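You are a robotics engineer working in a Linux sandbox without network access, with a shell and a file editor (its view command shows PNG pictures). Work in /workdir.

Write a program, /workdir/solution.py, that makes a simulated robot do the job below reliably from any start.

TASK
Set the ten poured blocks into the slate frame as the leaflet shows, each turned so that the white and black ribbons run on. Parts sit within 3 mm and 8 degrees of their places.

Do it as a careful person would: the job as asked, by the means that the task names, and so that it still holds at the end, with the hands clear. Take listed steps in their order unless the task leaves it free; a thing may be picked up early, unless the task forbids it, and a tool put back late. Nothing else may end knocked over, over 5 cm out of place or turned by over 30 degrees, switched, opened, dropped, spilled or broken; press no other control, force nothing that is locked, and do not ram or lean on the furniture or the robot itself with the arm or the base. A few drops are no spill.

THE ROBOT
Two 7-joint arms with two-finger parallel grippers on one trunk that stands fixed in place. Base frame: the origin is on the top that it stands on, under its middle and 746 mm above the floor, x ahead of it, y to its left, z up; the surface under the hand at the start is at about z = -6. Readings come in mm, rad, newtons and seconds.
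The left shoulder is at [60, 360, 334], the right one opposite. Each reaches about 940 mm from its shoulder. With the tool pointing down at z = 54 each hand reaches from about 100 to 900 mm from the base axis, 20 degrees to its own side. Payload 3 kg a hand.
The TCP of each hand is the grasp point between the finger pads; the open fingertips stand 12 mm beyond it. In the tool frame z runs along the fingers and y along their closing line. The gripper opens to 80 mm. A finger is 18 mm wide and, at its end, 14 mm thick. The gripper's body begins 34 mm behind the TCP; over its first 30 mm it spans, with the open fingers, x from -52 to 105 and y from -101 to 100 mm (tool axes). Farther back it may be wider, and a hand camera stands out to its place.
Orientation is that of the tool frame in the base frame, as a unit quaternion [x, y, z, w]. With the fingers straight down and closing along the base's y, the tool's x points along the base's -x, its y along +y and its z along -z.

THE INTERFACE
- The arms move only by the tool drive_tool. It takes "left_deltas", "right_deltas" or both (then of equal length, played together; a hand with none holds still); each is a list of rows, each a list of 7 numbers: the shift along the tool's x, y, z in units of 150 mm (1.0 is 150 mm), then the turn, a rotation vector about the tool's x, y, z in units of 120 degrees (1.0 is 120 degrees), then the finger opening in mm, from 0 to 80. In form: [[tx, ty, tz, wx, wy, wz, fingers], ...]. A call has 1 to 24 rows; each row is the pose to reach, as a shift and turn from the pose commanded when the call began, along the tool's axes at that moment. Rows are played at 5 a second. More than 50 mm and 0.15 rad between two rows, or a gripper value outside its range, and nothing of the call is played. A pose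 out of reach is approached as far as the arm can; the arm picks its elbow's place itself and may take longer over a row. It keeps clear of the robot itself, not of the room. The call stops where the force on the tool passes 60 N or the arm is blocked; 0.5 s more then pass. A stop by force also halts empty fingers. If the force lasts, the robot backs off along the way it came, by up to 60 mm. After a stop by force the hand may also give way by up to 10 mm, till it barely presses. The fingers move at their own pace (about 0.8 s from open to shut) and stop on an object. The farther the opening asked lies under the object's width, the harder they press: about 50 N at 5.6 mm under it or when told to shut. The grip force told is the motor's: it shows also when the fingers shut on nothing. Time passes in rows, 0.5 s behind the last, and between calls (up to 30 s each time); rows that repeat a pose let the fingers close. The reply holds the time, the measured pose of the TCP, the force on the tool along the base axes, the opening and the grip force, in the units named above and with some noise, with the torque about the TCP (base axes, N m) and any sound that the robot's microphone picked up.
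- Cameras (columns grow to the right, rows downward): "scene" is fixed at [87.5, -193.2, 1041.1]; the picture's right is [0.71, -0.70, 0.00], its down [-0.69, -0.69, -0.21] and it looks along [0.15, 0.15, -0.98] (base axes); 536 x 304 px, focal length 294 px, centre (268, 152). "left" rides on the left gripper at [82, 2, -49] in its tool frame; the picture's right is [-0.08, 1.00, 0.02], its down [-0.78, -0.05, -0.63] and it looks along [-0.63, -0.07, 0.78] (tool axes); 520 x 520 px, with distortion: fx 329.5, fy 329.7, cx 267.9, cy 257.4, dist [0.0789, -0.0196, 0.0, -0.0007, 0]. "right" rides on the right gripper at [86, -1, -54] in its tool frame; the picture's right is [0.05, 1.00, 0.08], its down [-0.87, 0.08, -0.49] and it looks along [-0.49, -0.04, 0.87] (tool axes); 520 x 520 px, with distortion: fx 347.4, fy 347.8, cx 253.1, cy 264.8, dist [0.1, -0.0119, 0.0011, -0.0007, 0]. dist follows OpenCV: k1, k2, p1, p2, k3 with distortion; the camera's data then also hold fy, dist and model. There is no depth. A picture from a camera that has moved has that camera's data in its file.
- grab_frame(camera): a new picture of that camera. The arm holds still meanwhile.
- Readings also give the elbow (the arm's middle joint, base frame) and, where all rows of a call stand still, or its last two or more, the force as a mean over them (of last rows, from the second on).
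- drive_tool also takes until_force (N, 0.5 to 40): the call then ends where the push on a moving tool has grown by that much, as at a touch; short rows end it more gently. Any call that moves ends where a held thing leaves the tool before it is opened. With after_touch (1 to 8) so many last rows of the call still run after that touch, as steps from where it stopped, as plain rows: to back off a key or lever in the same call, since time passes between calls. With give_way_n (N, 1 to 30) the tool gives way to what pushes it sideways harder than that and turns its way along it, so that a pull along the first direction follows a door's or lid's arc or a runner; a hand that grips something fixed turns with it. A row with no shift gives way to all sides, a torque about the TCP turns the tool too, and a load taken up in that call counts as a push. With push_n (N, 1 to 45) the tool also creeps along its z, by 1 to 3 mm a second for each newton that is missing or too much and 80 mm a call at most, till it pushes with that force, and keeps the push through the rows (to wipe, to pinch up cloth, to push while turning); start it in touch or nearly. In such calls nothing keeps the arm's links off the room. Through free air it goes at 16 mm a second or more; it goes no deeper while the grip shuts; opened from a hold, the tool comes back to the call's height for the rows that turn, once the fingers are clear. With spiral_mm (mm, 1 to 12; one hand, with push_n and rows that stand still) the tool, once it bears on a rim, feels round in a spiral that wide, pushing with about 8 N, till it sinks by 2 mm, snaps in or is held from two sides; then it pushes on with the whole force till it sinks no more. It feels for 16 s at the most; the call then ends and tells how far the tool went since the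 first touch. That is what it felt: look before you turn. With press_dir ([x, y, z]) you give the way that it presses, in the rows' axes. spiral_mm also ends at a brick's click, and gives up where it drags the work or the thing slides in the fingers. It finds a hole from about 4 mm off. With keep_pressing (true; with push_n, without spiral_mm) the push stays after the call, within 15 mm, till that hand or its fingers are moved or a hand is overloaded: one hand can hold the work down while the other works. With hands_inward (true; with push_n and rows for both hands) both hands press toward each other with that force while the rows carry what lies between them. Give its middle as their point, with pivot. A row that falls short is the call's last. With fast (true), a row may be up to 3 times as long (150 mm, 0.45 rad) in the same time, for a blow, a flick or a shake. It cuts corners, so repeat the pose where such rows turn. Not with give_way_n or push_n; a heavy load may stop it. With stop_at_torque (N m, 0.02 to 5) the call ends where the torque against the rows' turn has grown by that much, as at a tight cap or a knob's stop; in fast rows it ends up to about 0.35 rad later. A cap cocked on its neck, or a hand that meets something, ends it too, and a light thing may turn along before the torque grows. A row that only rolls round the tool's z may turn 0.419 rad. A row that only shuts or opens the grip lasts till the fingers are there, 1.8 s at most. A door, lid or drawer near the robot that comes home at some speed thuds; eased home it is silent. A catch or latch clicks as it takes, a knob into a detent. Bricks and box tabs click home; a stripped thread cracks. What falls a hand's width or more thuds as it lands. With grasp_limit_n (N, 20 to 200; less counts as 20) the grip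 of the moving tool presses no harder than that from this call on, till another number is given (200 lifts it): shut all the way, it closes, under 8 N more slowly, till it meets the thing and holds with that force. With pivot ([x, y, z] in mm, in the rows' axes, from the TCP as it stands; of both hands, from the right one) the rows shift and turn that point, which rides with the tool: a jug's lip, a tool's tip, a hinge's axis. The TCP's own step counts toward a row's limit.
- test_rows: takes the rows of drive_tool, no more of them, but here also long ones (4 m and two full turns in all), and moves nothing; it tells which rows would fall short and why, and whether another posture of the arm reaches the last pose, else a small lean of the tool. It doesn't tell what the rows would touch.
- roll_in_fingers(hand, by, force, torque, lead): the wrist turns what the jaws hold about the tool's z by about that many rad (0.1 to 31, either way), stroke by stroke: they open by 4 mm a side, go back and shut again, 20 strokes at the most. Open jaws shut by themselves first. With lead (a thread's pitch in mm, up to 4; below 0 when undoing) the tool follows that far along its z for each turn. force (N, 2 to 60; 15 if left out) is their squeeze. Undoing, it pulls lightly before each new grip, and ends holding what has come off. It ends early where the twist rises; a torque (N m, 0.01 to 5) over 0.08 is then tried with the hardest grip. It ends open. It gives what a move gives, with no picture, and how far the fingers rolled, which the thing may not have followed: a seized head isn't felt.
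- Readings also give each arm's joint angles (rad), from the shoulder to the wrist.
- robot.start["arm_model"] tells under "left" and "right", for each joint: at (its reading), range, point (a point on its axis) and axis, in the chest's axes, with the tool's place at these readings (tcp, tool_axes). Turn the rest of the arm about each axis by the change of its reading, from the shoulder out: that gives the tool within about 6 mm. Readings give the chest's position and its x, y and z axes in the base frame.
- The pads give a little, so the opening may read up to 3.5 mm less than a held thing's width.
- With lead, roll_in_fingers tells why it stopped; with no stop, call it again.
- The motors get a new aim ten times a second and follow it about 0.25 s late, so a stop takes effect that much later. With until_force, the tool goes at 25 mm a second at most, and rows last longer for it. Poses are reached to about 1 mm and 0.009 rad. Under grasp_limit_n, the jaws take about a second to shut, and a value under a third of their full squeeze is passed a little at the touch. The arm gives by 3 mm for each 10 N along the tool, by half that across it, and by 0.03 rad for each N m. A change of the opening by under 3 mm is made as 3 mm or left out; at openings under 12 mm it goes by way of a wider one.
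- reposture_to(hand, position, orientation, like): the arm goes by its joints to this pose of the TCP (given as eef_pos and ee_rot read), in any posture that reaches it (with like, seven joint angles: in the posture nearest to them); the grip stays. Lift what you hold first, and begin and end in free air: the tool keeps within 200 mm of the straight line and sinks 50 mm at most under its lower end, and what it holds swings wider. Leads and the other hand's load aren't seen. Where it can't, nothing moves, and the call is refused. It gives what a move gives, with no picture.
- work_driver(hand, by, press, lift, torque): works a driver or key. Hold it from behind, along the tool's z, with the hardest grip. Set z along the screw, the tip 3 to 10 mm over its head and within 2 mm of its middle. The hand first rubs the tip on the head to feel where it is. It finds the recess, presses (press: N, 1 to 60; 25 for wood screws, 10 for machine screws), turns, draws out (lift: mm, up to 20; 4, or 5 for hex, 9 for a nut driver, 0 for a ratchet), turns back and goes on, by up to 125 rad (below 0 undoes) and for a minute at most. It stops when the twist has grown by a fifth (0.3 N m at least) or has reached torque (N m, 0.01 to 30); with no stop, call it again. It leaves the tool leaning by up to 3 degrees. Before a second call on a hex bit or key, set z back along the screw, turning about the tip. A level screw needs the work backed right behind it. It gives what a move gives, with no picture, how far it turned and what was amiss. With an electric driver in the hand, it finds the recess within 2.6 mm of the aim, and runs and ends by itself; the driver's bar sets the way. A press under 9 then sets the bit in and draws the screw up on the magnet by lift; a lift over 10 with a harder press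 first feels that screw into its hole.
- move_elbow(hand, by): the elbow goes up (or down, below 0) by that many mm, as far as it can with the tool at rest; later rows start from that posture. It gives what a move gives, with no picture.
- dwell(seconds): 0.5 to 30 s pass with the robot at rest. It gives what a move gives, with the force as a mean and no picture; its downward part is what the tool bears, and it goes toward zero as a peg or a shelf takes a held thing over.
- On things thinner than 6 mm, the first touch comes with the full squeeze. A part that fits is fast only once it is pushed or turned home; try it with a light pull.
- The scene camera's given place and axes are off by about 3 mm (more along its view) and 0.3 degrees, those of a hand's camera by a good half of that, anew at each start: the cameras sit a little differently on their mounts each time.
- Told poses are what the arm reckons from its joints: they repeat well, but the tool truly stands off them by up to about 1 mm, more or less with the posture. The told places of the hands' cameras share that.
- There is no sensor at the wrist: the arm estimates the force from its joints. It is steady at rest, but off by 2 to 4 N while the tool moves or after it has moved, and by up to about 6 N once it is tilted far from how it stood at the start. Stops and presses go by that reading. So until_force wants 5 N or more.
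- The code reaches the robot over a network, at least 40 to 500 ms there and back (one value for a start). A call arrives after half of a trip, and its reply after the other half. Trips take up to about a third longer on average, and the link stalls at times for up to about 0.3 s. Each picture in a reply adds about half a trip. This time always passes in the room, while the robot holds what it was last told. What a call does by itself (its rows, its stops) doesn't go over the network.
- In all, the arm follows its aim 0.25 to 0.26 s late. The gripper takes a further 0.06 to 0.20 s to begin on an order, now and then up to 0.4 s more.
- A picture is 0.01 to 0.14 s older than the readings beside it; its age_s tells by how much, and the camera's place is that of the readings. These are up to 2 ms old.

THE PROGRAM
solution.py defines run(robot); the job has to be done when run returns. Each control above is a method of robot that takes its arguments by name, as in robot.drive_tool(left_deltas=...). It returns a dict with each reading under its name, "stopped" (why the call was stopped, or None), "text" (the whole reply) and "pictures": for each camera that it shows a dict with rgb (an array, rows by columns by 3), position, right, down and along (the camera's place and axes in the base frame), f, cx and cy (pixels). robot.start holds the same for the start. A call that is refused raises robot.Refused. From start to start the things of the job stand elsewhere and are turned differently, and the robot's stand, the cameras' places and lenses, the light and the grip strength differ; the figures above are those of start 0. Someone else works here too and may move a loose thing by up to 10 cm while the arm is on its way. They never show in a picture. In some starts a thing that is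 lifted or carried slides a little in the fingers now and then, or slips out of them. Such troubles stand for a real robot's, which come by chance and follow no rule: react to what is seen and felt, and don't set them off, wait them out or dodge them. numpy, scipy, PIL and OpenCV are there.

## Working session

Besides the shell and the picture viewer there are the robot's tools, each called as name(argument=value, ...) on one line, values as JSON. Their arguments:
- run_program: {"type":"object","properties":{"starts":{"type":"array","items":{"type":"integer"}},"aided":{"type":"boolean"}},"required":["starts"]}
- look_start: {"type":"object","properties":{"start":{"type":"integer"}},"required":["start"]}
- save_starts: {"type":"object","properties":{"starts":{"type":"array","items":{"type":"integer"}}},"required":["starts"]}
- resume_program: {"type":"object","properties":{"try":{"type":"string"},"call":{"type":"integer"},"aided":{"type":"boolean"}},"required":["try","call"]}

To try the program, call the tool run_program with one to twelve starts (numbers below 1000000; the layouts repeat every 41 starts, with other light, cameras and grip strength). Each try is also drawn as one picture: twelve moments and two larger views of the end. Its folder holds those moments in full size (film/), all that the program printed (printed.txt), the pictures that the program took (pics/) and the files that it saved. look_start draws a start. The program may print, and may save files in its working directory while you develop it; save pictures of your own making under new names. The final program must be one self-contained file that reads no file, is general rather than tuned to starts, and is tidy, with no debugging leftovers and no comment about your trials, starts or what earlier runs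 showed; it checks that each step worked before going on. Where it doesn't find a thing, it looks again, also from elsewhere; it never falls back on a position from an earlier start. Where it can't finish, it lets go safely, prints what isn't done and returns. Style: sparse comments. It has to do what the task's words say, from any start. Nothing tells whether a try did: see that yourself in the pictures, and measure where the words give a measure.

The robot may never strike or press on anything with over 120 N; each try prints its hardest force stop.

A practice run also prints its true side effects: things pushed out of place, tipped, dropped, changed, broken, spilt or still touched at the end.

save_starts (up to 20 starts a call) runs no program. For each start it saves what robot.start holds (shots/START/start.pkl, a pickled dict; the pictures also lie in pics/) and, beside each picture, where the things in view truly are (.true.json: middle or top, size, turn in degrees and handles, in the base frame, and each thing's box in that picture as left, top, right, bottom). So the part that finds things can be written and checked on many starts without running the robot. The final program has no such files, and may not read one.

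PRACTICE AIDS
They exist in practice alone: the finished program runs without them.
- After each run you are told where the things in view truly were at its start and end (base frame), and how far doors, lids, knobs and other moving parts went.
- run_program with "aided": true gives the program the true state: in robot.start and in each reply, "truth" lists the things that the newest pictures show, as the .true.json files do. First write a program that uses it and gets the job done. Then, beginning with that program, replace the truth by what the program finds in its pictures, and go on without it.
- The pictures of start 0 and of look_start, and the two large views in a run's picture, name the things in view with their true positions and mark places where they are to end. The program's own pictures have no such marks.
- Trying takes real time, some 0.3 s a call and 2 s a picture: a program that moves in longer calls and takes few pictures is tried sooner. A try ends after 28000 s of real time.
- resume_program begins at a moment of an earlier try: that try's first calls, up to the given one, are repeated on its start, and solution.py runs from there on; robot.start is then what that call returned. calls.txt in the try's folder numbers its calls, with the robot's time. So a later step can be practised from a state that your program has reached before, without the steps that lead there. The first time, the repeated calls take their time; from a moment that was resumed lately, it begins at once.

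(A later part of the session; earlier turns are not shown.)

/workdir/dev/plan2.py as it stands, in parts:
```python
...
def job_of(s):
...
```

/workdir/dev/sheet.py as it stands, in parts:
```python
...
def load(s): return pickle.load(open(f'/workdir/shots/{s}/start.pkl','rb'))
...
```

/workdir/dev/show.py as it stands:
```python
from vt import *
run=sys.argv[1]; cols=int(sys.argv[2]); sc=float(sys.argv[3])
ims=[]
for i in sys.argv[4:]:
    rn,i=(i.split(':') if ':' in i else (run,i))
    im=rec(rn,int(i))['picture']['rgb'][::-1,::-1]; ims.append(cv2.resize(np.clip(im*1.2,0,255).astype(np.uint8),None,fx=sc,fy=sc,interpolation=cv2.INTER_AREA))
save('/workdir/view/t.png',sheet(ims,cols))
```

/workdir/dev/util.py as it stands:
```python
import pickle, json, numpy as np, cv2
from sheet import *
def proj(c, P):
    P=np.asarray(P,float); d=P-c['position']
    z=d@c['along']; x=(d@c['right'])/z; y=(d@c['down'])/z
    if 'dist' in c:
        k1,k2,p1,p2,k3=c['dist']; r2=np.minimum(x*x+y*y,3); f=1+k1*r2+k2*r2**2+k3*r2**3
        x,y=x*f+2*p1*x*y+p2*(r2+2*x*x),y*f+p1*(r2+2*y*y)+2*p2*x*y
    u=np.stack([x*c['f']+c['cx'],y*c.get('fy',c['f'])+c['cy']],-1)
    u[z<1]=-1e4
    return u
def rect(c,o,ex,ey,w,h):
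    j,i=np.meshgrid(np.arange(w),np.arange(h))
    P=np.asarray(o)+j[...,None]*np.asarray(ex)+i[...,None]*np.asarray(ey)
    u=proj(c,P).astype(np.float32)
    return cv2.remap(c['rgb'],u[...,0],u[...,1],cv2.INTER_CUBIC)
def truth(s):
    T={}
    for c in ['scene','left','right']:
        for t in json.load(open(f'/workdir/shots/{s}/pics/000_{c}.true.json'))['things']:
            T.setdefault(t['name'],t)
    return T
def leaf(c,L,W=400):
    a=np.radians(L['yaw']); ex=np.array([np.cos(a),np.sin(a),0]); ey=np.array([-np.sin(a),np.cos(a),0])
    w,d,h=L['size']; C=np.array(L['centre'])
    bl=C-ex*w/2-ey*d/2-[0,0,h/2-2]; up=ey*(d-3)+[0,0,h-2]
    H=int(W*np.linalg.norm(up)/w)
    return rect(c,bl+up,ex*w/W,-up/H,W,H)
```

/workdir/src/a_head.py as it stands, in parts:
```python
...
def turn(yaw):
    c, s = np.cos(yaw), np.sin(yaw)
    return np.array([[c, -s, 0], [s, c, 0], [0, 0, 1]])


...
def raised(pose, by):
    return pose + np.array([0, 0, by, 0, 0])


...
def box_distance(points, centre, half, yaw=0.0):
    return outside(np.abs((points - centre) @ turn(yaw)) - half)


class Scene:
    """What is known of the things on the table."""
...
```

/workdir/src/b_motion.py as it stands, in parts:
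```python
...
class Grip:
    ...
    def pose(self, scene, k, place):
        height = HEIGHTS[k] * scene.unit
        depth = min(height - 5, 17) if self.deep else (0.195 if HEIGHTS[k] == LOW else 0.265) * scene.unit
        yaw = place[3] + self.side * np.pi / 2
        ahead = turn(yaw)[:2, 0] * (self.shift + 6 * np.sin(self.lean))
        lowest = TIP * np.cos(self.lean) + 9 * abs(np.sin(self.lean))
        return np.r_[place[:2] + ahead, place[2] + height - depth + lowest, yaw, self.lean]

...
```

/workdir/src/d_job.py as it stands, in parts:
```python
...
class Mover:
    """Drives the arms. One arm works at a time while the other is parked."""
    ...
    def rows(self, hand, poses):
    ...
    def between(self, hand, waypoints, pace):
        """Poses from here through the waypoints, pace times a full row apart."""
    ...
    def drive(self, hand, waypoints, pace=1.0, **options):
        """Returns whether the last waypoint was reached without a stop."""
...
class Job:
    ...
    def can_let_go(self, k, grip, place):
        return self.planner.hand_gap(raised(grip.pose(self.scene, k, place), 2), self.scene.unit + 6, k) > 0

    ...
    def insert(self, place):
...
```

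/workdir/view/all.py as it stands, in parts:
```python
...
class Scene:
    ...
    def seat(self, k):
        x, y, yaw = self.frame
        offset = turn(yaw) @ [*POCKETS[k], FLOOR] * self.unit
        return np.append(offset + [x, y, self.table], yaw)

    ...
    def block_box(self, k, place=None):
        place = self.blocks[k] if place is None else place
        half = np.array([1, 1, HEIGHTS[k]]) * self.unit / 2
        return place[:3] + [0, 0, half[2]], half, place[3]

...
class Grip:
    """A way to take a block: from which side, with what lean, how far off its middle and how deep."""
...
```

```bash
cd /workdir; grep -n -B3 -A9 "miss" runs/015_start10/log.txt | cut -c1-250 | head -40; awk '$2>100 && $2<135' runs/015_start10/calls.txt | tr '\n' ';'
```

```text
2-  11.1 find_frame [[v0 v1 v2 v3]] -> True S[0.33 0.27 0.27 0.47 0.39 0.27 0.28 0.78] [337.94  63.33 272.93  -7.16  49.99] err[-1.06 -2.67 -0.09]
3-  44.1 calibrate [[v0 v1 v2 v3 v4 v5 v6 v7 v8 v9 v10 v11]] -> True S[0.91 0.92 0.93 0.94 0.89 0.89 0.90 0.90] [339.09  66.49 272.73  -6.36  49.88] err[ 0.09  0.49 -0.29][array([-0.45, -0.39, -1.24,  1.17, -1.23, -2.43]), array([-1.25,  0.68,  1.08,
4-  49.6 read_leaflet [v12] -> True S[0.70 0.70] 
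5:  49.6 find_blocks [[v0 v1 v2 v3 v4 v5 v6 v7 v8 v9 v10 v11]] ->  S[0.70 0.71 0.79 0.79 0.77 0.77 0.71 0.70] [0.91 0.93 0.9  0.96 0.93 0.95 0.92 0.   0.92 0.93] missing [7]
6:  60.2 find_blocks [[v13]] ->  S[0.74 0.75 0.77 0.77 0.72 0.72 0.72 0.72] [0.96 0.93 0.9  0.96 0.93 0.95 0.92 0.91 0.92 0.93] missing []
7-  63.5 agreed  -> T(56 right [0, 0, 0, False] 64 False)  
8:  69.0 find_blocks [[v14] False] ->  S[0.70 0.66] [0.96 0.93 0.9  0.96 0.93 0.95 0.92 0.91 0.92 0.93] missing []
9-  69.0 locate_block [v14 8] -> True S[0.70 0.66] [354.63 334.51  -6.64   0.27]err[ 1.63  0.51 -0.88 -0.27] tilt0
10-  75.9 pick [8 T(56 right [0, 0, 0, False] 64 False)] -> True  
11-  84.8 locate_load [v15 L(8 [ 0.44  0.51 11.03] [0.29 0.23 0.38])] -> True S[0.70 0.69 0.68 0.68] err[ 1.01 -0.52 -0.22  0.37] tilt0
12-  84.8 track_frame [[v15]] -> True S[0.74 0.74] [339.49  65.32 272.77  -6.59  49.88] err[ 0.49 -0.68 -0.25]
13-  90.7 press_home [right [381.18 -50.12  25.86  -1.52  -0.  ]] -> 1.34  [0.12 0.02 1.34 0.   0.  ][-0.2, -0.4, 0.4]
14:  93.3 find_blocks [[v16] True] ->  S[0.75 0.76] [0.96 0.93 0.9  0.96 0.93 0.95 0.92 0.91 0.92 0.93] missing []
15-  93.3 locate_block [v16 8] -> True S[0.75 0.76] [381.58 -48.95   6.21  -1.52]err[ 0.58  0.05 -0.04 -0.14] tilt0
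16-  93.3 track_frame [[v16]] -> True S[0.79 0.79] [339.65  65.37 272.71  -6.64  49.88] err[ 0.65 -0.63 -0.31]
17-  93.3 confirm [8 right] -> None  
18- 109.3 agreed  -> T(57 left [2, 0, 0, False] 64 False)  
19: 114.8 find_blocks [[v17] False] ->  S[0.64 0.64] [0.96 0.93 0.9  0.96 0.93 0.95 0.92 0.91 0.92 0.93] missing []
20- 114.8 locate_block [v17 7] -> True S[0.64 0.64] [ 234.82 -292.27   -6.64    1.26]err[ 0.82 -0.27 -0.89  0.24] tilt0
21- 122.5 pick [7 T(57 left [2, 0, 0, False] 64 False)] -> True  
22- 127.7 locate_load [v18 L(7 [ 0.97  0.42 11.09] [-0.01  0.28 -0.12])] -> True S[0.70 0.71 0.71 0.71] err[-0.77  1.75 -0.18 -0.13] tilt1
23- 127.7 track_frame [[v18]] -> True S[0.74 0.75] [338.05  68.22 272.68  -6.07  49.88] err[-0.95  2.22 -0.34]
24- 133.7 press_home [left [319.32   9.75  26.45   1.62  -0.  ]] -> 0.55  [ 0.68 -0.95  0.55 -0.   -0.  ][0.4, -0.8, 1.1]
25: 136.4 find_blocks [[v19] True] ->  S[0.68 0.68 0.68 0.69 0.58 0.58 0.68 0.67] [0.96 0.93 0.9  0.96 0.93 0.95 0.92 0.91 0.92 0.93] missing []
26- 136.4 locate_block [v19 7] -> True S[0.68 0.68 0.68 0.69 0.58 0.58 0.68 0.67] [319.26  10.07   5.25  -1.53]err[-0.74  3.07 -1.   -0.61] tilt0
27- 136.4 track_frame [[v19]] -> True S[0.76 0.76] [338.28  68.2  272.62  -5.97  49.88] err[-0.72  2.2  -0.4 ]
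28- 136.4 confirm [7 left] -> None  
29- 155.7 agreed  -> None  
30- 155.7 agreed  -> T(107 right [0, -0.45, -14, True] 64 False)  
31: 163.6 find_blocks [[v20] False] ->  S[0.70 0.70] [0.96 0.93 0.9  0.96 0.93 0.95 0.92 0.91 0.92 0.93] missing []
32- 163.6 locate_block [v20 4] -> True S[0.70 0.70] [134.1  254.46  -5.5    2.93]err[-0.9  -0.54  0.26 -0.34] tilt0
33: 170.1 miss right drive move [150.33 250.91  73.28   2.93  -0.45] [ 0.27 -3.81 -2.78  0.38  0.41] [ 0.8   0.71  0.57  1.94  0.14  0.64 -1.78] [3.0, -7.0, -4.2]
34- 171.3 pick [4 T(107 right [0, -0.45, -14, True] 64 False)] -> True  
35: 174.8 miss right drive move [ 356.59 -179.25   73.28    3.19   -0.45] [-2.49  1.15 -2.98 -0.3   0.14] [-0.06  0.22  0.52  2.62  0.12  0.74 -2.82] [0.6, -1.5, -1.3]
36: 176.1 miss right drive move [ 356.59 -179.25   73.28    3.19   -0.45] [-2.49  1.55 -2.98 -0.3   0.14] [-0.06  0.22  0.52  2.62  0.12  0.74 -2.82] [0.5, -1.6, -1.3]
37- 177.0 locate_load [v21 L(4 [-14.01  -0.33  17.7 ] [-0.68  3.73  0.9 ])] -> True S[0.26 0.24 0.56 0.54] err[-8.69  0.63  9.41 -1.11] tilt29
38- 182.7 lower [[ 340.   -180.     -5.97    9.47]] -> None  
39- 188.5 agreed  -> T(51 left [2, 0, 0, False] 64 False)  
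40: 192.6 find_blocks [[v22] False] ->  S[0.49 0.49] [0.96 0.93 0.9  0.96 0.93 0.95 0.92 0.91 0.92 0.93] missing []
41- 192.6 locate_block [v22 4] -> False S[0.49 0.49 0.39 0.40] [ 340.   -180.     -5.97    9.47]err[-16.     8.    -0.22 -12.41] tilt0
65 103.4 s drive_tool;66 106.2 s reposture_to;67 109.3 s reposture_to;68 109.7 s test_rows;69 114.8 s drive_tool;70 115.0 s grab_frame;71 116.6 s drive_tool;72 119.2 s drive_tool;73 121.0 s drive_tool;74 122.5 s drive_tool;75 122.8 s test_rows;76 127.7 s drive_tool;77 127.9 s grab_frame;78 129.5 s drive_tool;79 130.4 s drive_tool;80 131.3 s drive_tool;81 133.7 s drive_tool;
```

```bash
cd /workdir; awk '$2>160 && $2<178' runs/015_start10/calls.txt | tr '\n' ';'; echo; grep -n -B3 -A4 "miss\| force " runs/014_start1/log.txt | grep -v find_blocks | cut -c1-250 | head -20; cd dev; python show.py 015_start10 2 1 20 21
```

```text
92 160.3 s drive_tool;93 163.6 s drive_tool;94 163.8 s grab_frame;95 165.3 s drive_tool;96 167.0 s drive_tool;97 168.6 s drive_tool;98 170.1 s drive_tool;99 171.3 s dwell;100 171.5 s test_rows;101 174.8 s drive_tool;102 176.1 s dwell;103 177.0 s drive_tool;104 177.2 s grab_frame;
2-  12.7 find_frame [[v0 v1 v2 v3]] -> True S[0.31 0.29 0.29 0.45 0.40 0.25 0.28 0.69] [317.87  29.22 268.29  -5.32  44.38] err[ 1.87 -1.78  0.27]
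3-  45.1 calibrate [[v0 v1 v2 v3 v4 v5 v6 v7 v8 v9 v10 v11]] -> True S[0.91 0.91 0.92 0.92 0.92 0.93 0.90 0.90] [316.58  31.17 267.91  -9.73  44.56] err[ 0.58  0.17 -0.11][array([-0.45,  0.74, -2.56, -0.46, -0.93, -5.61]), array([-0.95, -0.64, -0.18,
4-  50.4 read_leaflet [v12] -> True S[0.72 0.71] 
19- 149.8 agreed  -> T(48 left [1, 0, 0, False] 59 False)  
21- 156.6 locate_block [v26 8] -> True S[0.71 0.70] [185.93 -33.61  -9.7    1.5 ]err[-0.07 -0.61  0.01 -0.2 ] tilt0
22- 163.0 pick [8 T(48 left [1, 0, 0, False] 59 False)] -> True  
23- 169.5 locate_load [v27 L(8 [-0.59  0.74 11.32] [-0.13  0.53  0.46])] -> True S[0.51 0.61 0.55 0.58] err[ 0.39  0.17  0.88 -0.29] tilt0
24- 169.5 track_frame [[v27]] -> True S[0.68 0.68] [316.07  31.99 267.87  -9.02  44.56] err[ 0.07  0.99 -0.15]
25- 175.4 press_home [left [344.11 -74.33  21.43  -0.03  -0.01]] -> 1.07  [ 0.39 -0.47  1.07  0.    0.  ][-0.6, 1.6, -0.9]
27- 178.0 locate_block [v28 8] -> True S[0.73 0.74] [345.62 -74.39   2.53  -1.6 ]err[0.62 0.61 1.24 0.13] tilt0
28- 178.0 track_frame [[v28]] -> True S[0.77 0.77] [315.99  31.69 267.88  -9.18  44.56] err[-0.01  0.69 -0.14]
29- 178.0 confirm [8 left] -> None  
30- 181.6 agreed  -> None  
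31- 181.6 agreed  -> T(77 right [3, -0.35, 0, True] 59 False)  
33- 189.8 locate_block [v29 7] -> True S[0.70 0.70] [ 52.24 215.39  -8.86  -2.67]err[ 1.24 -0.61  0.86  0.1 ] tilt0
34- 196.7 pick [7 T(77 right [3, -0.35, 0, True] 59 False)] -> True  
35- 201.2 locate_load [v30 L(7 [ 1.27  0.53 11.51] [-0.24 -0.82 -0.79])] -> True S[0.56 0.56 0.57 0.56] err[-0.42 -0.43  1.14  0.73] tilt0
36- 208.9 lower [[ 300.   -180.     -9.18    4.68]] -> None  
37- 214.7 agreed  -> T(20 left [0, 0, 0, False] 59 False)  
39- 218.8 locate_block [v31 7] -> True S[0.70 0.71] [ 300.86 -179.6    -8.44   -1.62]err[ 0.86 -0.6   1.27  0.3 ] tilt0
```

View /workdir/view/t.png

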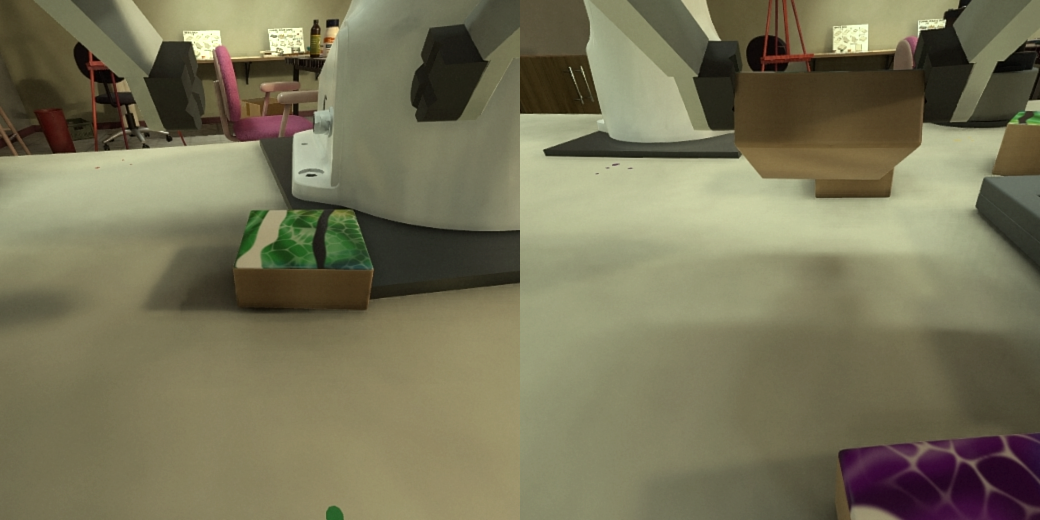

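```bash
cd /workdir; cat > dev/probe.py <<'E'

def run(robot):
    m = Mover(robot, Scene()); h = 'right'; m.opening[h] = 0.0
    np.set_printoptions(suppress=True, precision=2, linewidth=200)
    p = m.pose(h); z0 = p[2]
    def say():
        s = m.state
        t = [x for x in s.get('truth', []) if x['name'] in ('low green block',)]
        print(m.pose(h), s[h + '_contact_force'], s[h + '_moment'], s[h + '_finger_force'], (s['stopped'] or '')[:75], [(x['centre'], x['tilt']) for x in t])
    say()
    for dz in (3, 7, 12, 18, 25, 32, 40, 48, 56, 64, 75):
        p[2] = z0 + dz
        m.state = robot.drive_tool(**m.rows(h, m.between(h, [p], 0.1)))
        say()
        if m.state['stopped']: break
    r = robot.grab_frame(camera=h)
E
cat src/a_head.py src/b_motion.py src/c1_core.py src/c2_eyes.py src/d_job.py dev/probe.py > solution.py
```

```text
(no output)
```

resume_program(try="015_start10", call=97, aided=true)

```text
start 10: the program ran to its end; ended at 182 s after 12 calls; force stops 0; side effects: pic low green is still touched; picture: runs/018_start10/film.png
truly, at the start (base frame, mm): slate frame middle [339.0, 66.0, 5.0], turned -87.0 degrees; low purple block middle [444.0, -146.0, 4.0], turned 101.0 degrees; tall purple block middle [448.0, 301.0, 12.0], turned 90.0 degrees; tall blue block middle [311.0, 455.0, 12.0], turned -99.0 degrees; low blue block middle [468.0, 140.0, 4.0], turned 48.0 degrees; low green block middle [135.0, 255.0, 4.0], turned 168.0 degrees; tall green block middle [202.0, -25.0, 12.0], turned -31.0 degrees; tall yellow block middle [190.0, 86.0, 12.0], turned 127.0 degrees; low yellow block middle [234.0, -292.0, 4.0], turned 72.0 degrees; low red block middle [353.0, 334.0, 4.0], turned 16.0 degrees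; tall red block middle [228.0, -161.0, 12.0], turned 1.0 degrees; leaflet middle [624.0, 79.0, 134.0], turned -87.0 degrees
truly, at the end (base frame, mm): slate frame middle [339.0, 66.0, 5.0], turned -87.0 degrees; tall purple block middle [448.0, 301.0, 12.0], turned 90.0 degrees; tall blue block middle [311.0, 455.0, 12.0], turned -99.0 degrees; low blue block middle [468.0, 140.0, 4.0], turned 48.0 degrees; low green block middle [142.0, 254.0, 66.0], turned 170.0 degrees; tall green block middle [202.0, -25.0, 12.0], turned -31.0 degrees; tall yellow block middle [190.0, 86.0, 12.0], turned 127.0 degrees
[150.7  250.7   14.5    2.92  -0.46] [0.9, -0.1, -0.2] [-0.03, -0.04, -0.35] 27.3  [([134.0, 254.0, 4.0], 0)]
[150.4  250.6   17.     2.92  -0.46] [0.3, -0.5, 0.0] [0.06, -0.12, -0.43] 27.0  [([134.0, 254.0, 6.0], 0)]
[150.8  250.2   21.8    2.93  -0.45] [1.4, 0.0, -1.0] [-0.05, 0.09, -0.33] 26.7  [([135.0, 254.0, 11.0], 1)]
[151.   250.9   26.5    2.92  -0.46] [1.0, 0.0, -1.8] [0.02, 0.03, -0.35] 27.3  [([135.0, 255.0, 16.0], 0)]
[151.   250.7   32.2    2.92  -0.46] [0.9, -0.8, -1.0] [0.14, -0.04, -0.33] 26.7  [([135.0, 254.0, 22.0], 0)]
[150.5  250.2   36.4    2.91  -0.45] [0.9, 4.7, -9.7] [-0.29, -0.29, -0.39] 26.7  [([134.0, 254.0, 26.0], 1)]
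[149.8  248.7   47.1    2.94  -0.46] [0.8, -6.8, -6.7] [-0.08, -0.08, -0.19] 26.9  [([136.0, 251.0, 32.0], 15)]
[149.1  248.7   53.2    2.93  -0.46] [-1.9, -10.2, -6.6] [-0.33, -0.25, -0.15] 27.0  [([136.0, 251.0, 36.0], 20)]
[148.7  247.7   60.8    2.94  -0.46] [-4.2, -18.3, -9.1] [-0.59, -0.08, 0.36] 26.5  [([136.0, 249.0, 42.0], 26)]
[155.3  253.6   74.1    2.91  -0.46] [3.2, -11.1, -3.9] [-0.43, -0.16, -0.4] 26.8  [([144.0, 255.0, 53.0], 35)]
[151.2  252.2   80.4    2.92  -0.46] [1.8, -7.5, -2.9] [-0.01, 0.07, -0.19] 26.6  [([141.0, 253.0, 58.0], 41)]
[150.4  253.1   89.8    2.92  -0.45] [1.2, -2.2, -1.8] [-0.02, -0.19, -0.37] 26.9  [([142.0, 254.0, 66.0], 46)]
```

```bash
cd /workdir; ls shots | tr '\n' ' '; ls shots/0 shots/0/pics; python - <<'E'
import glob,json,numpy as np,sys
exec(open('src/a_head.py').read())
np.set_printoptions(suppress=True,precision=0)
for s in range(40):
    T={}
    for f in glob.glob(f'shots/{s}/**/*.true.json',recursive=True):
        j=json.load(open(f)); j=j if isinstance(j,list) else j.get('things',j)
        for t in j: T[t['name']]=t
    B={n:t for n,t in T.items() if 'block' in n or 'frame' in n}
    def box(t): return np.array(t['centre'],float),np.array(t['size'],float)/2+[0,0,100],np.radians(t['yaw'])
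    for n,t in B.items():
        for base in ((60,360),(60,-360),(0,0)):
            d=box_distance(np.r_[base,0.],*box(t))
            if d<(122 if base[0] else 110):
                c=np.array(t['centre'][:2],float); u=(c-base)/np.linalg.norm(c-base)
                pts=c+np.array([[x,y] for x in np.linspace(-1,1,9) for y in np.linspace(-1,1,9)])*t['size'][0]/2@turn(np.radians(t['yaw']))[:2,:2].T
                free=next((m for m in range(0,60,2) if min(box_distance(np.c_[pts+m*u,np.zeros(81)],*box(o)).min() for k,o in B.items() if k!=n)<0.5),60)
                print(s,len(B),n,t['centre'],base,'d %.0f free %d'%(d,free))
E
```

```text
0 1 10 11 116 12 13 14 15 16 17 18 19 2 20 21 22 23 24 25 26 27 28 29 3 30 31 32 33 34 35 36 37 38 39 4 42 5 6 7 75 8 83 9 shots/0:
pics
start.pkl

shots/0/pics:
000_left.json
000_left.png
000_left.true.json
000_right.json
000_right.png
000_right.true.json
000_scene.json
000_scene.png
000_scene.true.json
0 11 tall yellow block [174.0, -270.0, 9.0] (60, -360) d 116 free 60
1 11 low purple block [104.0, -243.0, -1.0] (60, -360) d 96 free 60
1 11 tall blue block [206.0, -395.0, 6.0] (60, -360) d 120 free 60
1 11 low yellow block [51.0, 216.0, -1.0] (60, 360) d 114 free 60
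1 11 tall red block [93.0, 31.0, 6.0] (0, 0) d 67 free 60
2 11 tall green block [134.0, 7.0, 15.0] (0, 0) d 105 free 32
4 11 low purple block [105.0, 1.0, 8.0] (0, 0) d 82 free 60
6 11 low blue block [105.0, -32.0, 7.0] (0, 0) d 78 free 60
7 11 low green block [93.0, 229.0, 8.0] (60, 360) d 109 free 60
8 8 tall red block [95.0, 77.0, 9.0] (0, 0) d 98 free 46
10 11 low green block [135.0, 255.0, 4.0] (60, 360) d 94 free 60
15 11 low blue block [46.0, 233.0, 6.0] (60, 360) d 98 free 60
18 11 low yellow block [137.0, 13.0, 1.0] (0, 0) d 107 free 60
19 11 low yellow block [126.0, -45.0, 1.0] (0, 0) d 106 free 60
24 11 slate frame [238.0, -71.0, 6.0] (0, 0) d 105 free 0
24 11 low yellow block [184.0, -273.0, 6.0] (60, -360) d 121 free 60
26 11 tall purple block [61.0, 212.0, 10.0] (60, 360) d 121 free 60
29 11 low blue block [103.0, -71.0, 7.0] (0, 0) d 91 free 60
30 11 low yellow block [124.0, -44.0, 3.0] (0, 0) d 108 free 60
31 11 low purple block [-26.0, 125.0, 7.0] (0, 0) d 106 free 60
34 11 slate frame [278.0, 330.0, 5.0] (60, 360) d 74 free 0
37 11 low red block [62.0, 93.0, 2.0] (0, 0) d 79 free 60
38 11 tall purple block [108.0, 3.0, 16.0] (0, 0) d 77 free 54
39 11 low yellow block [96.0, -88.0, 6.0] (0, 0) d 98 free 60
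```

```bash
cd /workdir; cat > dev/probe.py <<'E'

def run(robot):
    m = Mover(robot, Scene()); h = 'right'; m.opening[h] = 0.0
    np.set_printoptions(suppress=True, precision=2, linewidth=200)
    p = m.pose(h); z0 = p[2]; off = np.array([134.5, 254.5]) - p[:2]; base = np.array([60, 360.])
    def say():
        s = m.state
        q = m.pose(h); c = q[:2] + off
        print(q, s[h + '_contact_force'], (s['stopped'] or '')[:60], 'bearing %.0f' % np.degrees(np.arctan2(*(c - base)[::-1])), 'dist %.1f' % box_distance(np.r_[base, 0], np.r_[c, 0], np.array([24.9, 24.9, 9]), 2.93),
              [(x['centre'], x['tilt']) for x in s.get('truth', []) if x['name'] == 'low green block'])
    def at(b, r, dz): return np.r_[base + r * np.array([np.cos(b), np.sin(b)]) - off, z0 + dz, p[3:]]
    b = np.arctan2(*(p[:2] + off - base)[::-1])
    m.drive(h, [raised(p, 3), at(b, 175, 3), at(b, 175, 45)], 0.3); say()
    for b, dz in ((b, 45), (-0.6, 45), (-0.25, 45), (0, 45), (0, 90), (0, 130)):
        m.drive(h, [at(b, 175, dz)], 0.5)
        m.drive(h, [at(b, 105, dz)], 0.09, until_force=5); say()
        m.drive(h, [at(b, 175, dz)], 0.5)
E
cat src/a_head.py src/b_motion.py src/c1_core.py src/c2_eyes.py src/d_job.py dev/probe.py > solution.py
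```

```text
(no output)
```

resume_program(try="015_start10", call=97, aided=true)

```text
start 10: the program ran to its end; ended at 209 s after 19 calls; force stops 0; side effects: none; picture: runs/019_start10/film.png
truly, at the start (base frame, mm): slate frame middle [339.0, 66.0, 5.0], turned -87.0 degrees; low purple block middle [444.0, -146.0, 4.0], turned 101.0 degrees; tall purple block middle [448.0, 301.0, 12.0], turned 90.0 degrees; tall blue block middle [311.0, 455.0, 12.0], turned -99.0 degrees; low blue block middle [468.0, 140.0, 4.0], turned 48.0 degrees; low green block middle [135.0, 255.0, 4.0], turned 168.0 degrees; tall green block middle [202.0, -25.0, 12.0], turned -31.0 degrees; tall yellow block middle [190.0, 86.0, 12.0], turned 127.0 degrees; low yellow block middle [234.0, -292.0, 4.0], turned 72.0 degrees; low red block middle [353.0, 334.0, 4.0], turned 16.0 degrees; tall red block middle [228.0, -161.0, 12.0], turned 1.0 degrees; leaflet middle [624.0, 79.0, 134.0], turned -87.0 degrees
truly, at the end (base frame, mm): slate frame middle [339.0, 66.0, 5.0], turned -87.0 degrees; low purple block middle [444.0, -146.0, 4.0], turned 101.0 degrees; tall purple block middle [448.0, 301.0, 12.0], turned 90.0 degrees; tall blue block middle [311.0, 455.0, 12.0], turned -99.0 degrees; low blue block middle [468.0, 140.0, 4.0], turned 48.0 degrees; low green block middle [233.0, 363.0, 4.0], turned 158.0 degrees; tall green block middle [202.0, -25.0, 12.0], turned -31.0 degrees; tall yellow block middle [190.0, 86.0, 12.0], turned 127.0 degrees; low yellow block middle [320.0, 7.0, 16.0], turned -87.0 degrees; low red block middle [381.0, -49.0, 16.0], turned -87.0 degrees; tall red block middle [228.0, -161.0, 12.0], turned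 1.0 degrees
[176.5  212.9   59.1    2.92  -0.45] [2.2, -0.7, -1.9]  bearing -55 dist 139.7 [([160.0, 216.0, 49.0], 0)]
[154.8  245.9   59.6    2.92  -0.45] [2.3, -1.9, -0.6] stopped in row 12 (right hand): the force on the tool change bearing -55 dist 100.3 [([139.0, 250.0, 49.0], 0)]
[184.9  282.3   59.8    2.92  -0.46] [1.0, 0.0, -1.3] stopped in row 13 (right hand): the force on the tool change bearing -34 dist 100.0 [([168.0, 286.0, 49.0], 0)]
[196.3  326.    59.5    2.92  -0.45] [2.3, 0.5, -0.7] stopped in row 16 (right hand): the force on the tool change bearing -14 dist 98.9 [([180.0, 330.0, 49.0], 0)]
[201.5  356.6   59.5    2.92  -0.45] [-0.1, 1.4, -1.5] stopped in row 15 (right hand): the force on the tool change bearing 0 dist 97.5 [([185.0, 360.0, 49.0], 0)]
[180.7  356.1  104.2    2.92  -0.45] [1.2, -0.1, -0.4]  bearing -0 dist 77.3 [([233.0, 363.0, 4.0], 0)]
[181.6  356.4  144.4    2.92  -0.45] [-0.1, -0.1, -0.4]  bearing 0 dist 78.1 [([233.0, 363.0, 4.0], 0)]
```

```bash
cd /workdir; cat dev/plan2.py; python - <<'E'
import glob,json
T={}
for f in glob.glob('shots/34/pics/*.true.json'):
    for t in json.load(open(f)): T[t['name']]=t
for n,t in T.items(): print(n,t['centre'],t['size'],t['yaw'])
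E
```

```text
import sys,time; sys.path.insert(0,'/workdir/dev')
from util import *
import plan_test
exec(open('/workdir/src/a_head.py').read()+open('/workdir/src/b_motion.py').read()+'\nclass Eyes:\n  def __init__(s,*a): pass\n'+open('/workdir/src/d_job.py').read())
class R: pass
def job_of(s):
    r=R(); r.start=load(s); J=Job(r); S0=plan_test.scene_of(truth(s)); vars(J.scene).update(vars(S0)); S=J.scene; m=J.mover
    for h in HANDS:
        arm=m.arms[h]
        q=[q for o in (0.35,0,-0.4,-0.8,-1.1) if J.planner.is_roomy(h,q:=np.r_[o*np.sign(arm.base[1]),PARKED])][0]
        t,a,_,_=arm.forward(q[None]); m.state[h+'_joint angles']=q; m.state[h+'_eef_pos']=t[0]; m.state[h+'_ee_rot']=Rotation.from_matrix(a[0]).as_quat()
    x,y,yaw,width=S.leaflet
    J.on_table=[[0,0],*(p[:2] for p in S.blocks.values()),*([x,y]+side*width*turn(yaw)[:2,0] for side in (-.5,.5))]
    return J
if __name__=='__main__':
  for s in map(int,sys.argv[1:]):
    J=job_of(s); S=J.scene; t0=time.time(); out=f'{s}:'
    for k in STEPS[0]+STEPS[1]:
        if k not in S.blocks: continue
        o=J.direct(k)
        if o: out+=f' {k}:{o[0].cost:.0f}'+(f'/{o[0].grip.lean}' if o[0].grip.lean else '')
        else:
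            o=next(J.relays(k),None)
            out+=f' {k}:R{o.cost:.0f}({o.hand[0]},{o.grip.lean},{o.grip.shift})' if o else f' {k}:NONE'
        S.blocks[k]=S.seat(k)
    print(out,'%.0fs'%(time.time()-t0),flush=True)Traceback (most recent call last):
  File "<stdin>", line 4, in <module>
TypeError: string indices must be integers, not 'str'
```

View /workdir/shots/34/pics/000_scene.png

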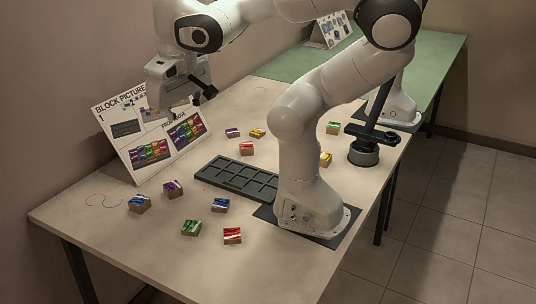

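```bash
cd /workdir/dev; cat util.py | head -30; cat > t20.py <<'E'
from plan2 import *
np.set_printoptions(suppress=True,precision=1,linewidth=200)
def servable(J,k):
    S=J.scene; seat=S.seat(k)
    return [(side,lean) for side in range(4) for lean in (0,0.15,-0.15,0.3) if J.can_let_go(k,Grip(side,lean,0,False),seat)]
for s in list(range(40)):
    try: J=job_of(s)
    except Exception as e: print(s,'err',repr(e)); continue
    S=J.scene; S.blocks={}
    d=[min(box_distance(np.r_[a.base,0],*(lambda c,h,y:(c,h+[0,0,99],y))(*S.block_box(k,S.seat(k)))) for a in J.mover.arms.values()) for k in range(10)]
    n=[len(servable(J,k)) for k in range(10)]
    if min(n)<12 or min(d)<160: print(s,S.frame,S.unit,S.leaflet,np.array(d),n)
E
python t20.py
```

```text
import pickle, json, numpy as np, cv2
from sheet import *
def proj(c, P):
    P=np.asarray(P,float); d=P-c['position']
    z=d@c['along']; x=(d@c['right'])/z; y=(d@c['down'])/z
    if 'dist' in c:
        k1,k2,p1,p2,k3=c['dist']; r2=np.minimum(x*x+y*y,3); f=1+k1*r2+k2*r2**2+k3*r2**3
        x,y=x*f+2*p1*x*y+p2*(r2+2*x*x),y*f+p1*(r2+2*y*y)+2*p2*x*y
    u=np.stack([x*c['f']+c['cx'],y*c.get('fy',c['f'])+c['cy']],-1)
    u[z<1]=-1e4
    return u
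def rect(c,o,ex,ey,w,h):
    j,i=np.meshgrid(np.arange(w),np.arange(h))
    P=np.asarray(o)+j[...,None]*np.asarray(ex)+i[...,None]*np.asarray(ey)
    u=proj(c,P).astype(np.float32)
    return cv2.remap(c['rgb'],u[...,0],u[...,1],cv2.INTER_CUBIC)
def truth(s):
    T={}
    for c in ['scene','left','right']:
        for t in json.load(open(f'/workdir/shots/{s}/pics/000_{c}.true.json'))['things']:
            T.setdefault(t['name'],t)
    return T
def leaf(c,L,W=400):
    a=np.radians(L['yaw']); ex=np.array([np.cos(a),np.sin(a),0]); ey=np.array([-np.sin(a),np.cos(a),0])
    w,d,h=L['size']; C=np.array(L['centre'])
    bl=C-ex*w/2-ey*d/2-[0,0,h/2-2]; up=ey*(d-3)+[0,0,h-2]
    H=int(W*np.linalg.norm(up)/w)
    return rect(c,bl+up,ex*w/W,-up/H,W,H)
8 [345.  241.   -0.7] 44.387262785461566 [539.8 186.9  -2.3 429. ] [199.8 175.8 244.6 225.4 291.7 275.8 340.3 326.8 389.8 378. ] [16, 11, 16, 16, 16, 16, 16, 16, 15, 16]
14 [331.  251.   -0.4] 43.42232229012544 [574.4  47.1  -2.4 440. ] [169.6 168.3 220.2 219.2 270.9 270.1 321.6 321.  372.4 371.8] [4, 5, 16, 16, 16, 16, 16, 16, 16, 16]
24 [238.  -71.    3.1] 43.74396912190415 [ 505.6 -153.1   -1.6  408. ] [344.5 382.5 310.4 352.1 281.6 327.  259.8 308.4 246.8 297.6] [16, 16, 16, 16, 16, 16, 16, 16, 16, 8]
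34 [278.  330.   -3.1] 45.83467352846574 [543.1 339.9  -1.5 388. ] [305.  301.1 252.1 247.4 199.6 193.7 148.1 140.   98.9  86.3] [16, 16, 16, 16, 16, 15, 3, 2, 0, 0]
```

```bash
cd /workdir/dev; cat > t20.py <<'E'
from plan2 import *
np.set_printoptions(suppress=True,precision=1,linewidth=200)
def servable(J,k):
    S=J.scene; seat=S.seat(k)
    return [(side,lean) for side in range(4) for lean in (0,0.15,-0.15,0.3,-0.3,0.5) if J.can_let_go(k,Grip(side,lean,0,False),seat)]
J=job_of(34); S=J.scene; print({k:v for k,v in S.blocks.items()}); f0=S.frame.copy(); B=S.blocks
for scale in (1,1.06):
  S.unit*=scale
  for sh in ((25,0),(32,0),(40,0),(38,-14),(34,-22)):
    S.frame=f0+[*sh,0]; S.blocks={k:S.seat(k) for k in (8,7,4,3,0)}
    print(scale,sh,[servable(J,k) for k in (8,9)],[len(servable(J,k)) for k in range(8)])
E
python t20.py; python - <<'E'
import sys; sys.path.insert(0,'/workdir/dev')
from util import *
for s in (34,75,116,1,42,83): 
    T=truth(s); print(s,T['slate frame']['centre'],T['slate frame']['size'],T['slate frame']['yaw'])
E
```

```text
{0: array([481. , 110. ,  -5. ,   0.9]), 1: array([419. , 497. ,  -5. ,   2.7]), 2: array([454. , 600. ,  -5. ,  -3.1]), 3: array([255. , 472. ,  -5. ,   0.4]), 4: array([263., 590.,  -5.,   2.]), 5: array([ 168. , -115. ,   -5. ,    0.2]), 6: array([104. , 102. ,  -5. ,  -1.5]), 7: array([400. ,  61. ,  -5. ,   3.1]), 8: array([151. , 555. ,  -5. ,   0.7]), 9: array([365. , 183. ,  -5. ,  -2.4])}
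1 (25, 0) [[(0, -0.15), (0, -0.3)], []] [24, 24, 24, 24, 24, 24, 15, 6]
1 (32, 0) [[(0, 0), (0, -0.15), (0, -0.3)], [(0, -0.3)]] [24, 24, 24, 24, 24, 24, 18, 7]
1 (40, 0) [[(0, 0), (0, 0.15), (0, -0.15), (0, -0.3), (2, 0.5)], [(0, -0.15), (0, -0.3)]] [24, 24, 24, 24, 24, 24, 22, 11]
1 (38, -14) [[(0, 0), (0, 0.15), (0, -0.15), (0, -0.3), (1, 0.5), (2, 0.5)], [(0, -0.15), (0, -0.3)]] [24, 24, 24, 24, 24, 24, 23, 11]
1 (34, -22) [[(0, 0), (0, 0.15), (0, -0.15), (0, -0.3), (1, 0.3), (1, 0.5), (2, 0.5), (3, -0.3)], [(0, -0.3)]] [24, 24, 24, 24, 24, 24, 23, 11]
1.06 (25, 0) [[(0, -0.15), (0, -0.3)], []] [24, 24, 24, 24, 24, 24, 15, 5]
1.06 (32, 0) [[(0, -0.15), (0, -0.3)], []] [24, 24, 24, 24, 24, 24, 16, 7]
1.06 (40, 0) [[(0, 0), (0, -0.15), (0, -0.3)], [(0, -0.3)]] [24, 24, 24, 24, 24, 24, 22, 8]
1.06 (38, -14) [[(0, 0), (0, -0.15), (0, -0.3), (1, 0.5), (2, 0.5)], [(0, -0.3)]] [24, 24, 24, 24, 24, 24, 23, 8]
1.06 (34, -22) [[(0, 0), (0, -0.15), (0, -0.3), (1, 0.5), (2, 0.5)], [(0, -0.3)]] [24, 24, 24, 24, 24, 24, 23, 8]
34 [278.0, 330.0, 5.0] [285.0, 138.0, 19.0] -178.0
75 [278.0, 330.0, 5.0] [285.0, 138.0, 19.0] -178.0
116 [278.0, 330.0, 5.0] [285.0, 138.0, 19.0] -178.0
1 [316.0, 31.0, -1.0] [276.0, 133.0, 18.0] -92.0
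42 [316.0, 31.0, -1.0] [276.0, 133.0, 18.0] -92.0
83 [316.0, 31.0, -1.0] [276.0, 133.0, 18.0] -92.0
```

```bash
cd /workdir; awk '$1>365 && $1<393' runs/016_start24/log.txt | cut -c1-230
```

```text
 365.5 locate_load [v43 L(2 [-0.32  0.22 16.85] [ 0.37 -0.14  0.26])] -> True S[0.66 0.65 0.65 0.65] err[-1.   -0.54 -1.45  0.22] tilt0
 365.5 track_frame [[v43]] -> True S[0.77 0.77] [238.07 -70.36 177.27  -4.27  43.67] err[-0.93  0.64  0.26]
 371.1 press_home [left [ 287.94 -104.62   38.49    3.1     0.  ]] -> 0.31  [ 0.36 -0.98  0.31 -0.    0.01][-1.8, 2.9, 1.7]
 373.6 find_blocks [[v44] True] ->  S[0.44 0.48 0.66 0.65 0.67 0.70 0.48 0.72] [0.94 0.91 0.95 0.92 0.9  0.93 0.93 0.93 0.95 0.85] missing []
 373.6 locate_block [v44 2] -> True S[0.44 0.48 0.66 0.65 0.67 0.70 0.48 0.72] [ 293.99 -106.51   15.64    3.1 ]err[ 4.99 -1.51  8.34  0.49] tilt0
 373.6 track_frame [[v44]] -> True S[0.81 0.81] [237.91 -70.35 177.34  -4.22  43.67] err[-1.09  0.65  0.33]
 378.4 find_blocks [[v45] True] ->  S[0.73 0.74 0.68 0.65 0.56 0.57 0.67 0.68] [0.94 0.91 0.95 0.92 0.93 0.93 0.93 0.93 0.95 0.85] missing []
 378.4 locate_block [v45 2] -> True S[0.73 0.74 0.68 0.65 0.56 0.57 0.67 0.68] [ 290.66 -102.86   15.5     3.09]err[1.66 2.14 8.2  0.02] tilt0
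 378.4 track_frame [[v45]] -> True S[0.90 0.90] [239.   -70.56 177.38  -4.51  43.67] err[0.   0.44 0.37]
 382.9 find_blocks [[v46] True] ->  S[0.68 0.68 0.60 0.63 0.69 0.66 0.66 0.66] [0.94 0.91 0.95 0.92 0.93 0.93 0.93 0.93 0.95 0.85] missing []
 382.9 locate_block [v46 2] -> True S[0.68 0.68 0.60 0.63 0.69 0.66 0.66 0.66] [ 287.37 -105.29   15.2     3.09]err[-1.63 -0.29  7.9   0.08] tilt0
 382.9 track_frame [[v46]] -> True S[0.90 0.90] [239.22 -70.24 177.37  -4.39  43.67] err[0.22 0.76 0.35]
 382.9 !! confirm block 2 does not sit right | t: 382.9 ; left_eef_pos: [310.4, -90.9, 126.3] ; left_ee_rot: [0.06, 0.987, 0.009, -0.148] ; left_contact_force: [-2.1, 1.5, 0.5] ; left_moment: [-0.05, -0.55, 0.0] ; left_opening: 79
 382.9 free_hands [] -> []  
 386.4 track_frame [[v47 v48]] -> True S[0.90 0.90] [238.31 -69.96 177.46  -3.91  43.67] err[-0.69  1.04  0.45]
 386.4 find_blocks [[v47 v48]] ->  S[0.74 0.72] [0.94 0.91 0.95 0.92 0.93 0.93 0.93 0.93 0.95 0.85] missing []
 386.4 recover [] -> None  
 386.4 agreed  -> T(15 right [1, 0, 0, False] 58 False)  
 392.0 find_blocks [[v49] True] ->  S[0.61 0.61 0.61 0.61 0.39 0.44 0.41 0.41] [0.94 0.91 0.95 0.92 0.93 0.93 0.93 0.93 0.95 0.85] missing []
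 392.0 locate_block [v49 2] -> True S[0.61 0.61 0.61 0.61 0.39 0.44 0.41 0.41] [ 288.93 -104.92    6.19    3.08]err[-0.07  0.08 -1.11 -0.36] tilt0
 392.0 find_blocks [[v50] True] ->  S[0.60 0.58 0.62 0.60 0.37 0.44 0.37 0.40] [0.94 0.91 0.95 0.92 0.93 0.93 0.93 0.93 0.95 0.85] missing []
 392.0 locate_block [v50 2] -> True S[0.60 0.58 0.62 0.60 0.37 0.44 0.37 0.40] [ 288.96 -105.1     6.03    3.08]err[-0.04 -0.1  -1.27 -0.4 ] tilt0
 392.0 track_frame [[v50]] -> True S[0.88 0.88] [238.99 -70.53 177.44  -4.52  43.67] err[-0.01  0.47  0.42]
 392.0 confirm [2 right] -> None  
 392.0 pick [2 T(15 right [1, 0, 0, False] 58 False)] -> False  
```

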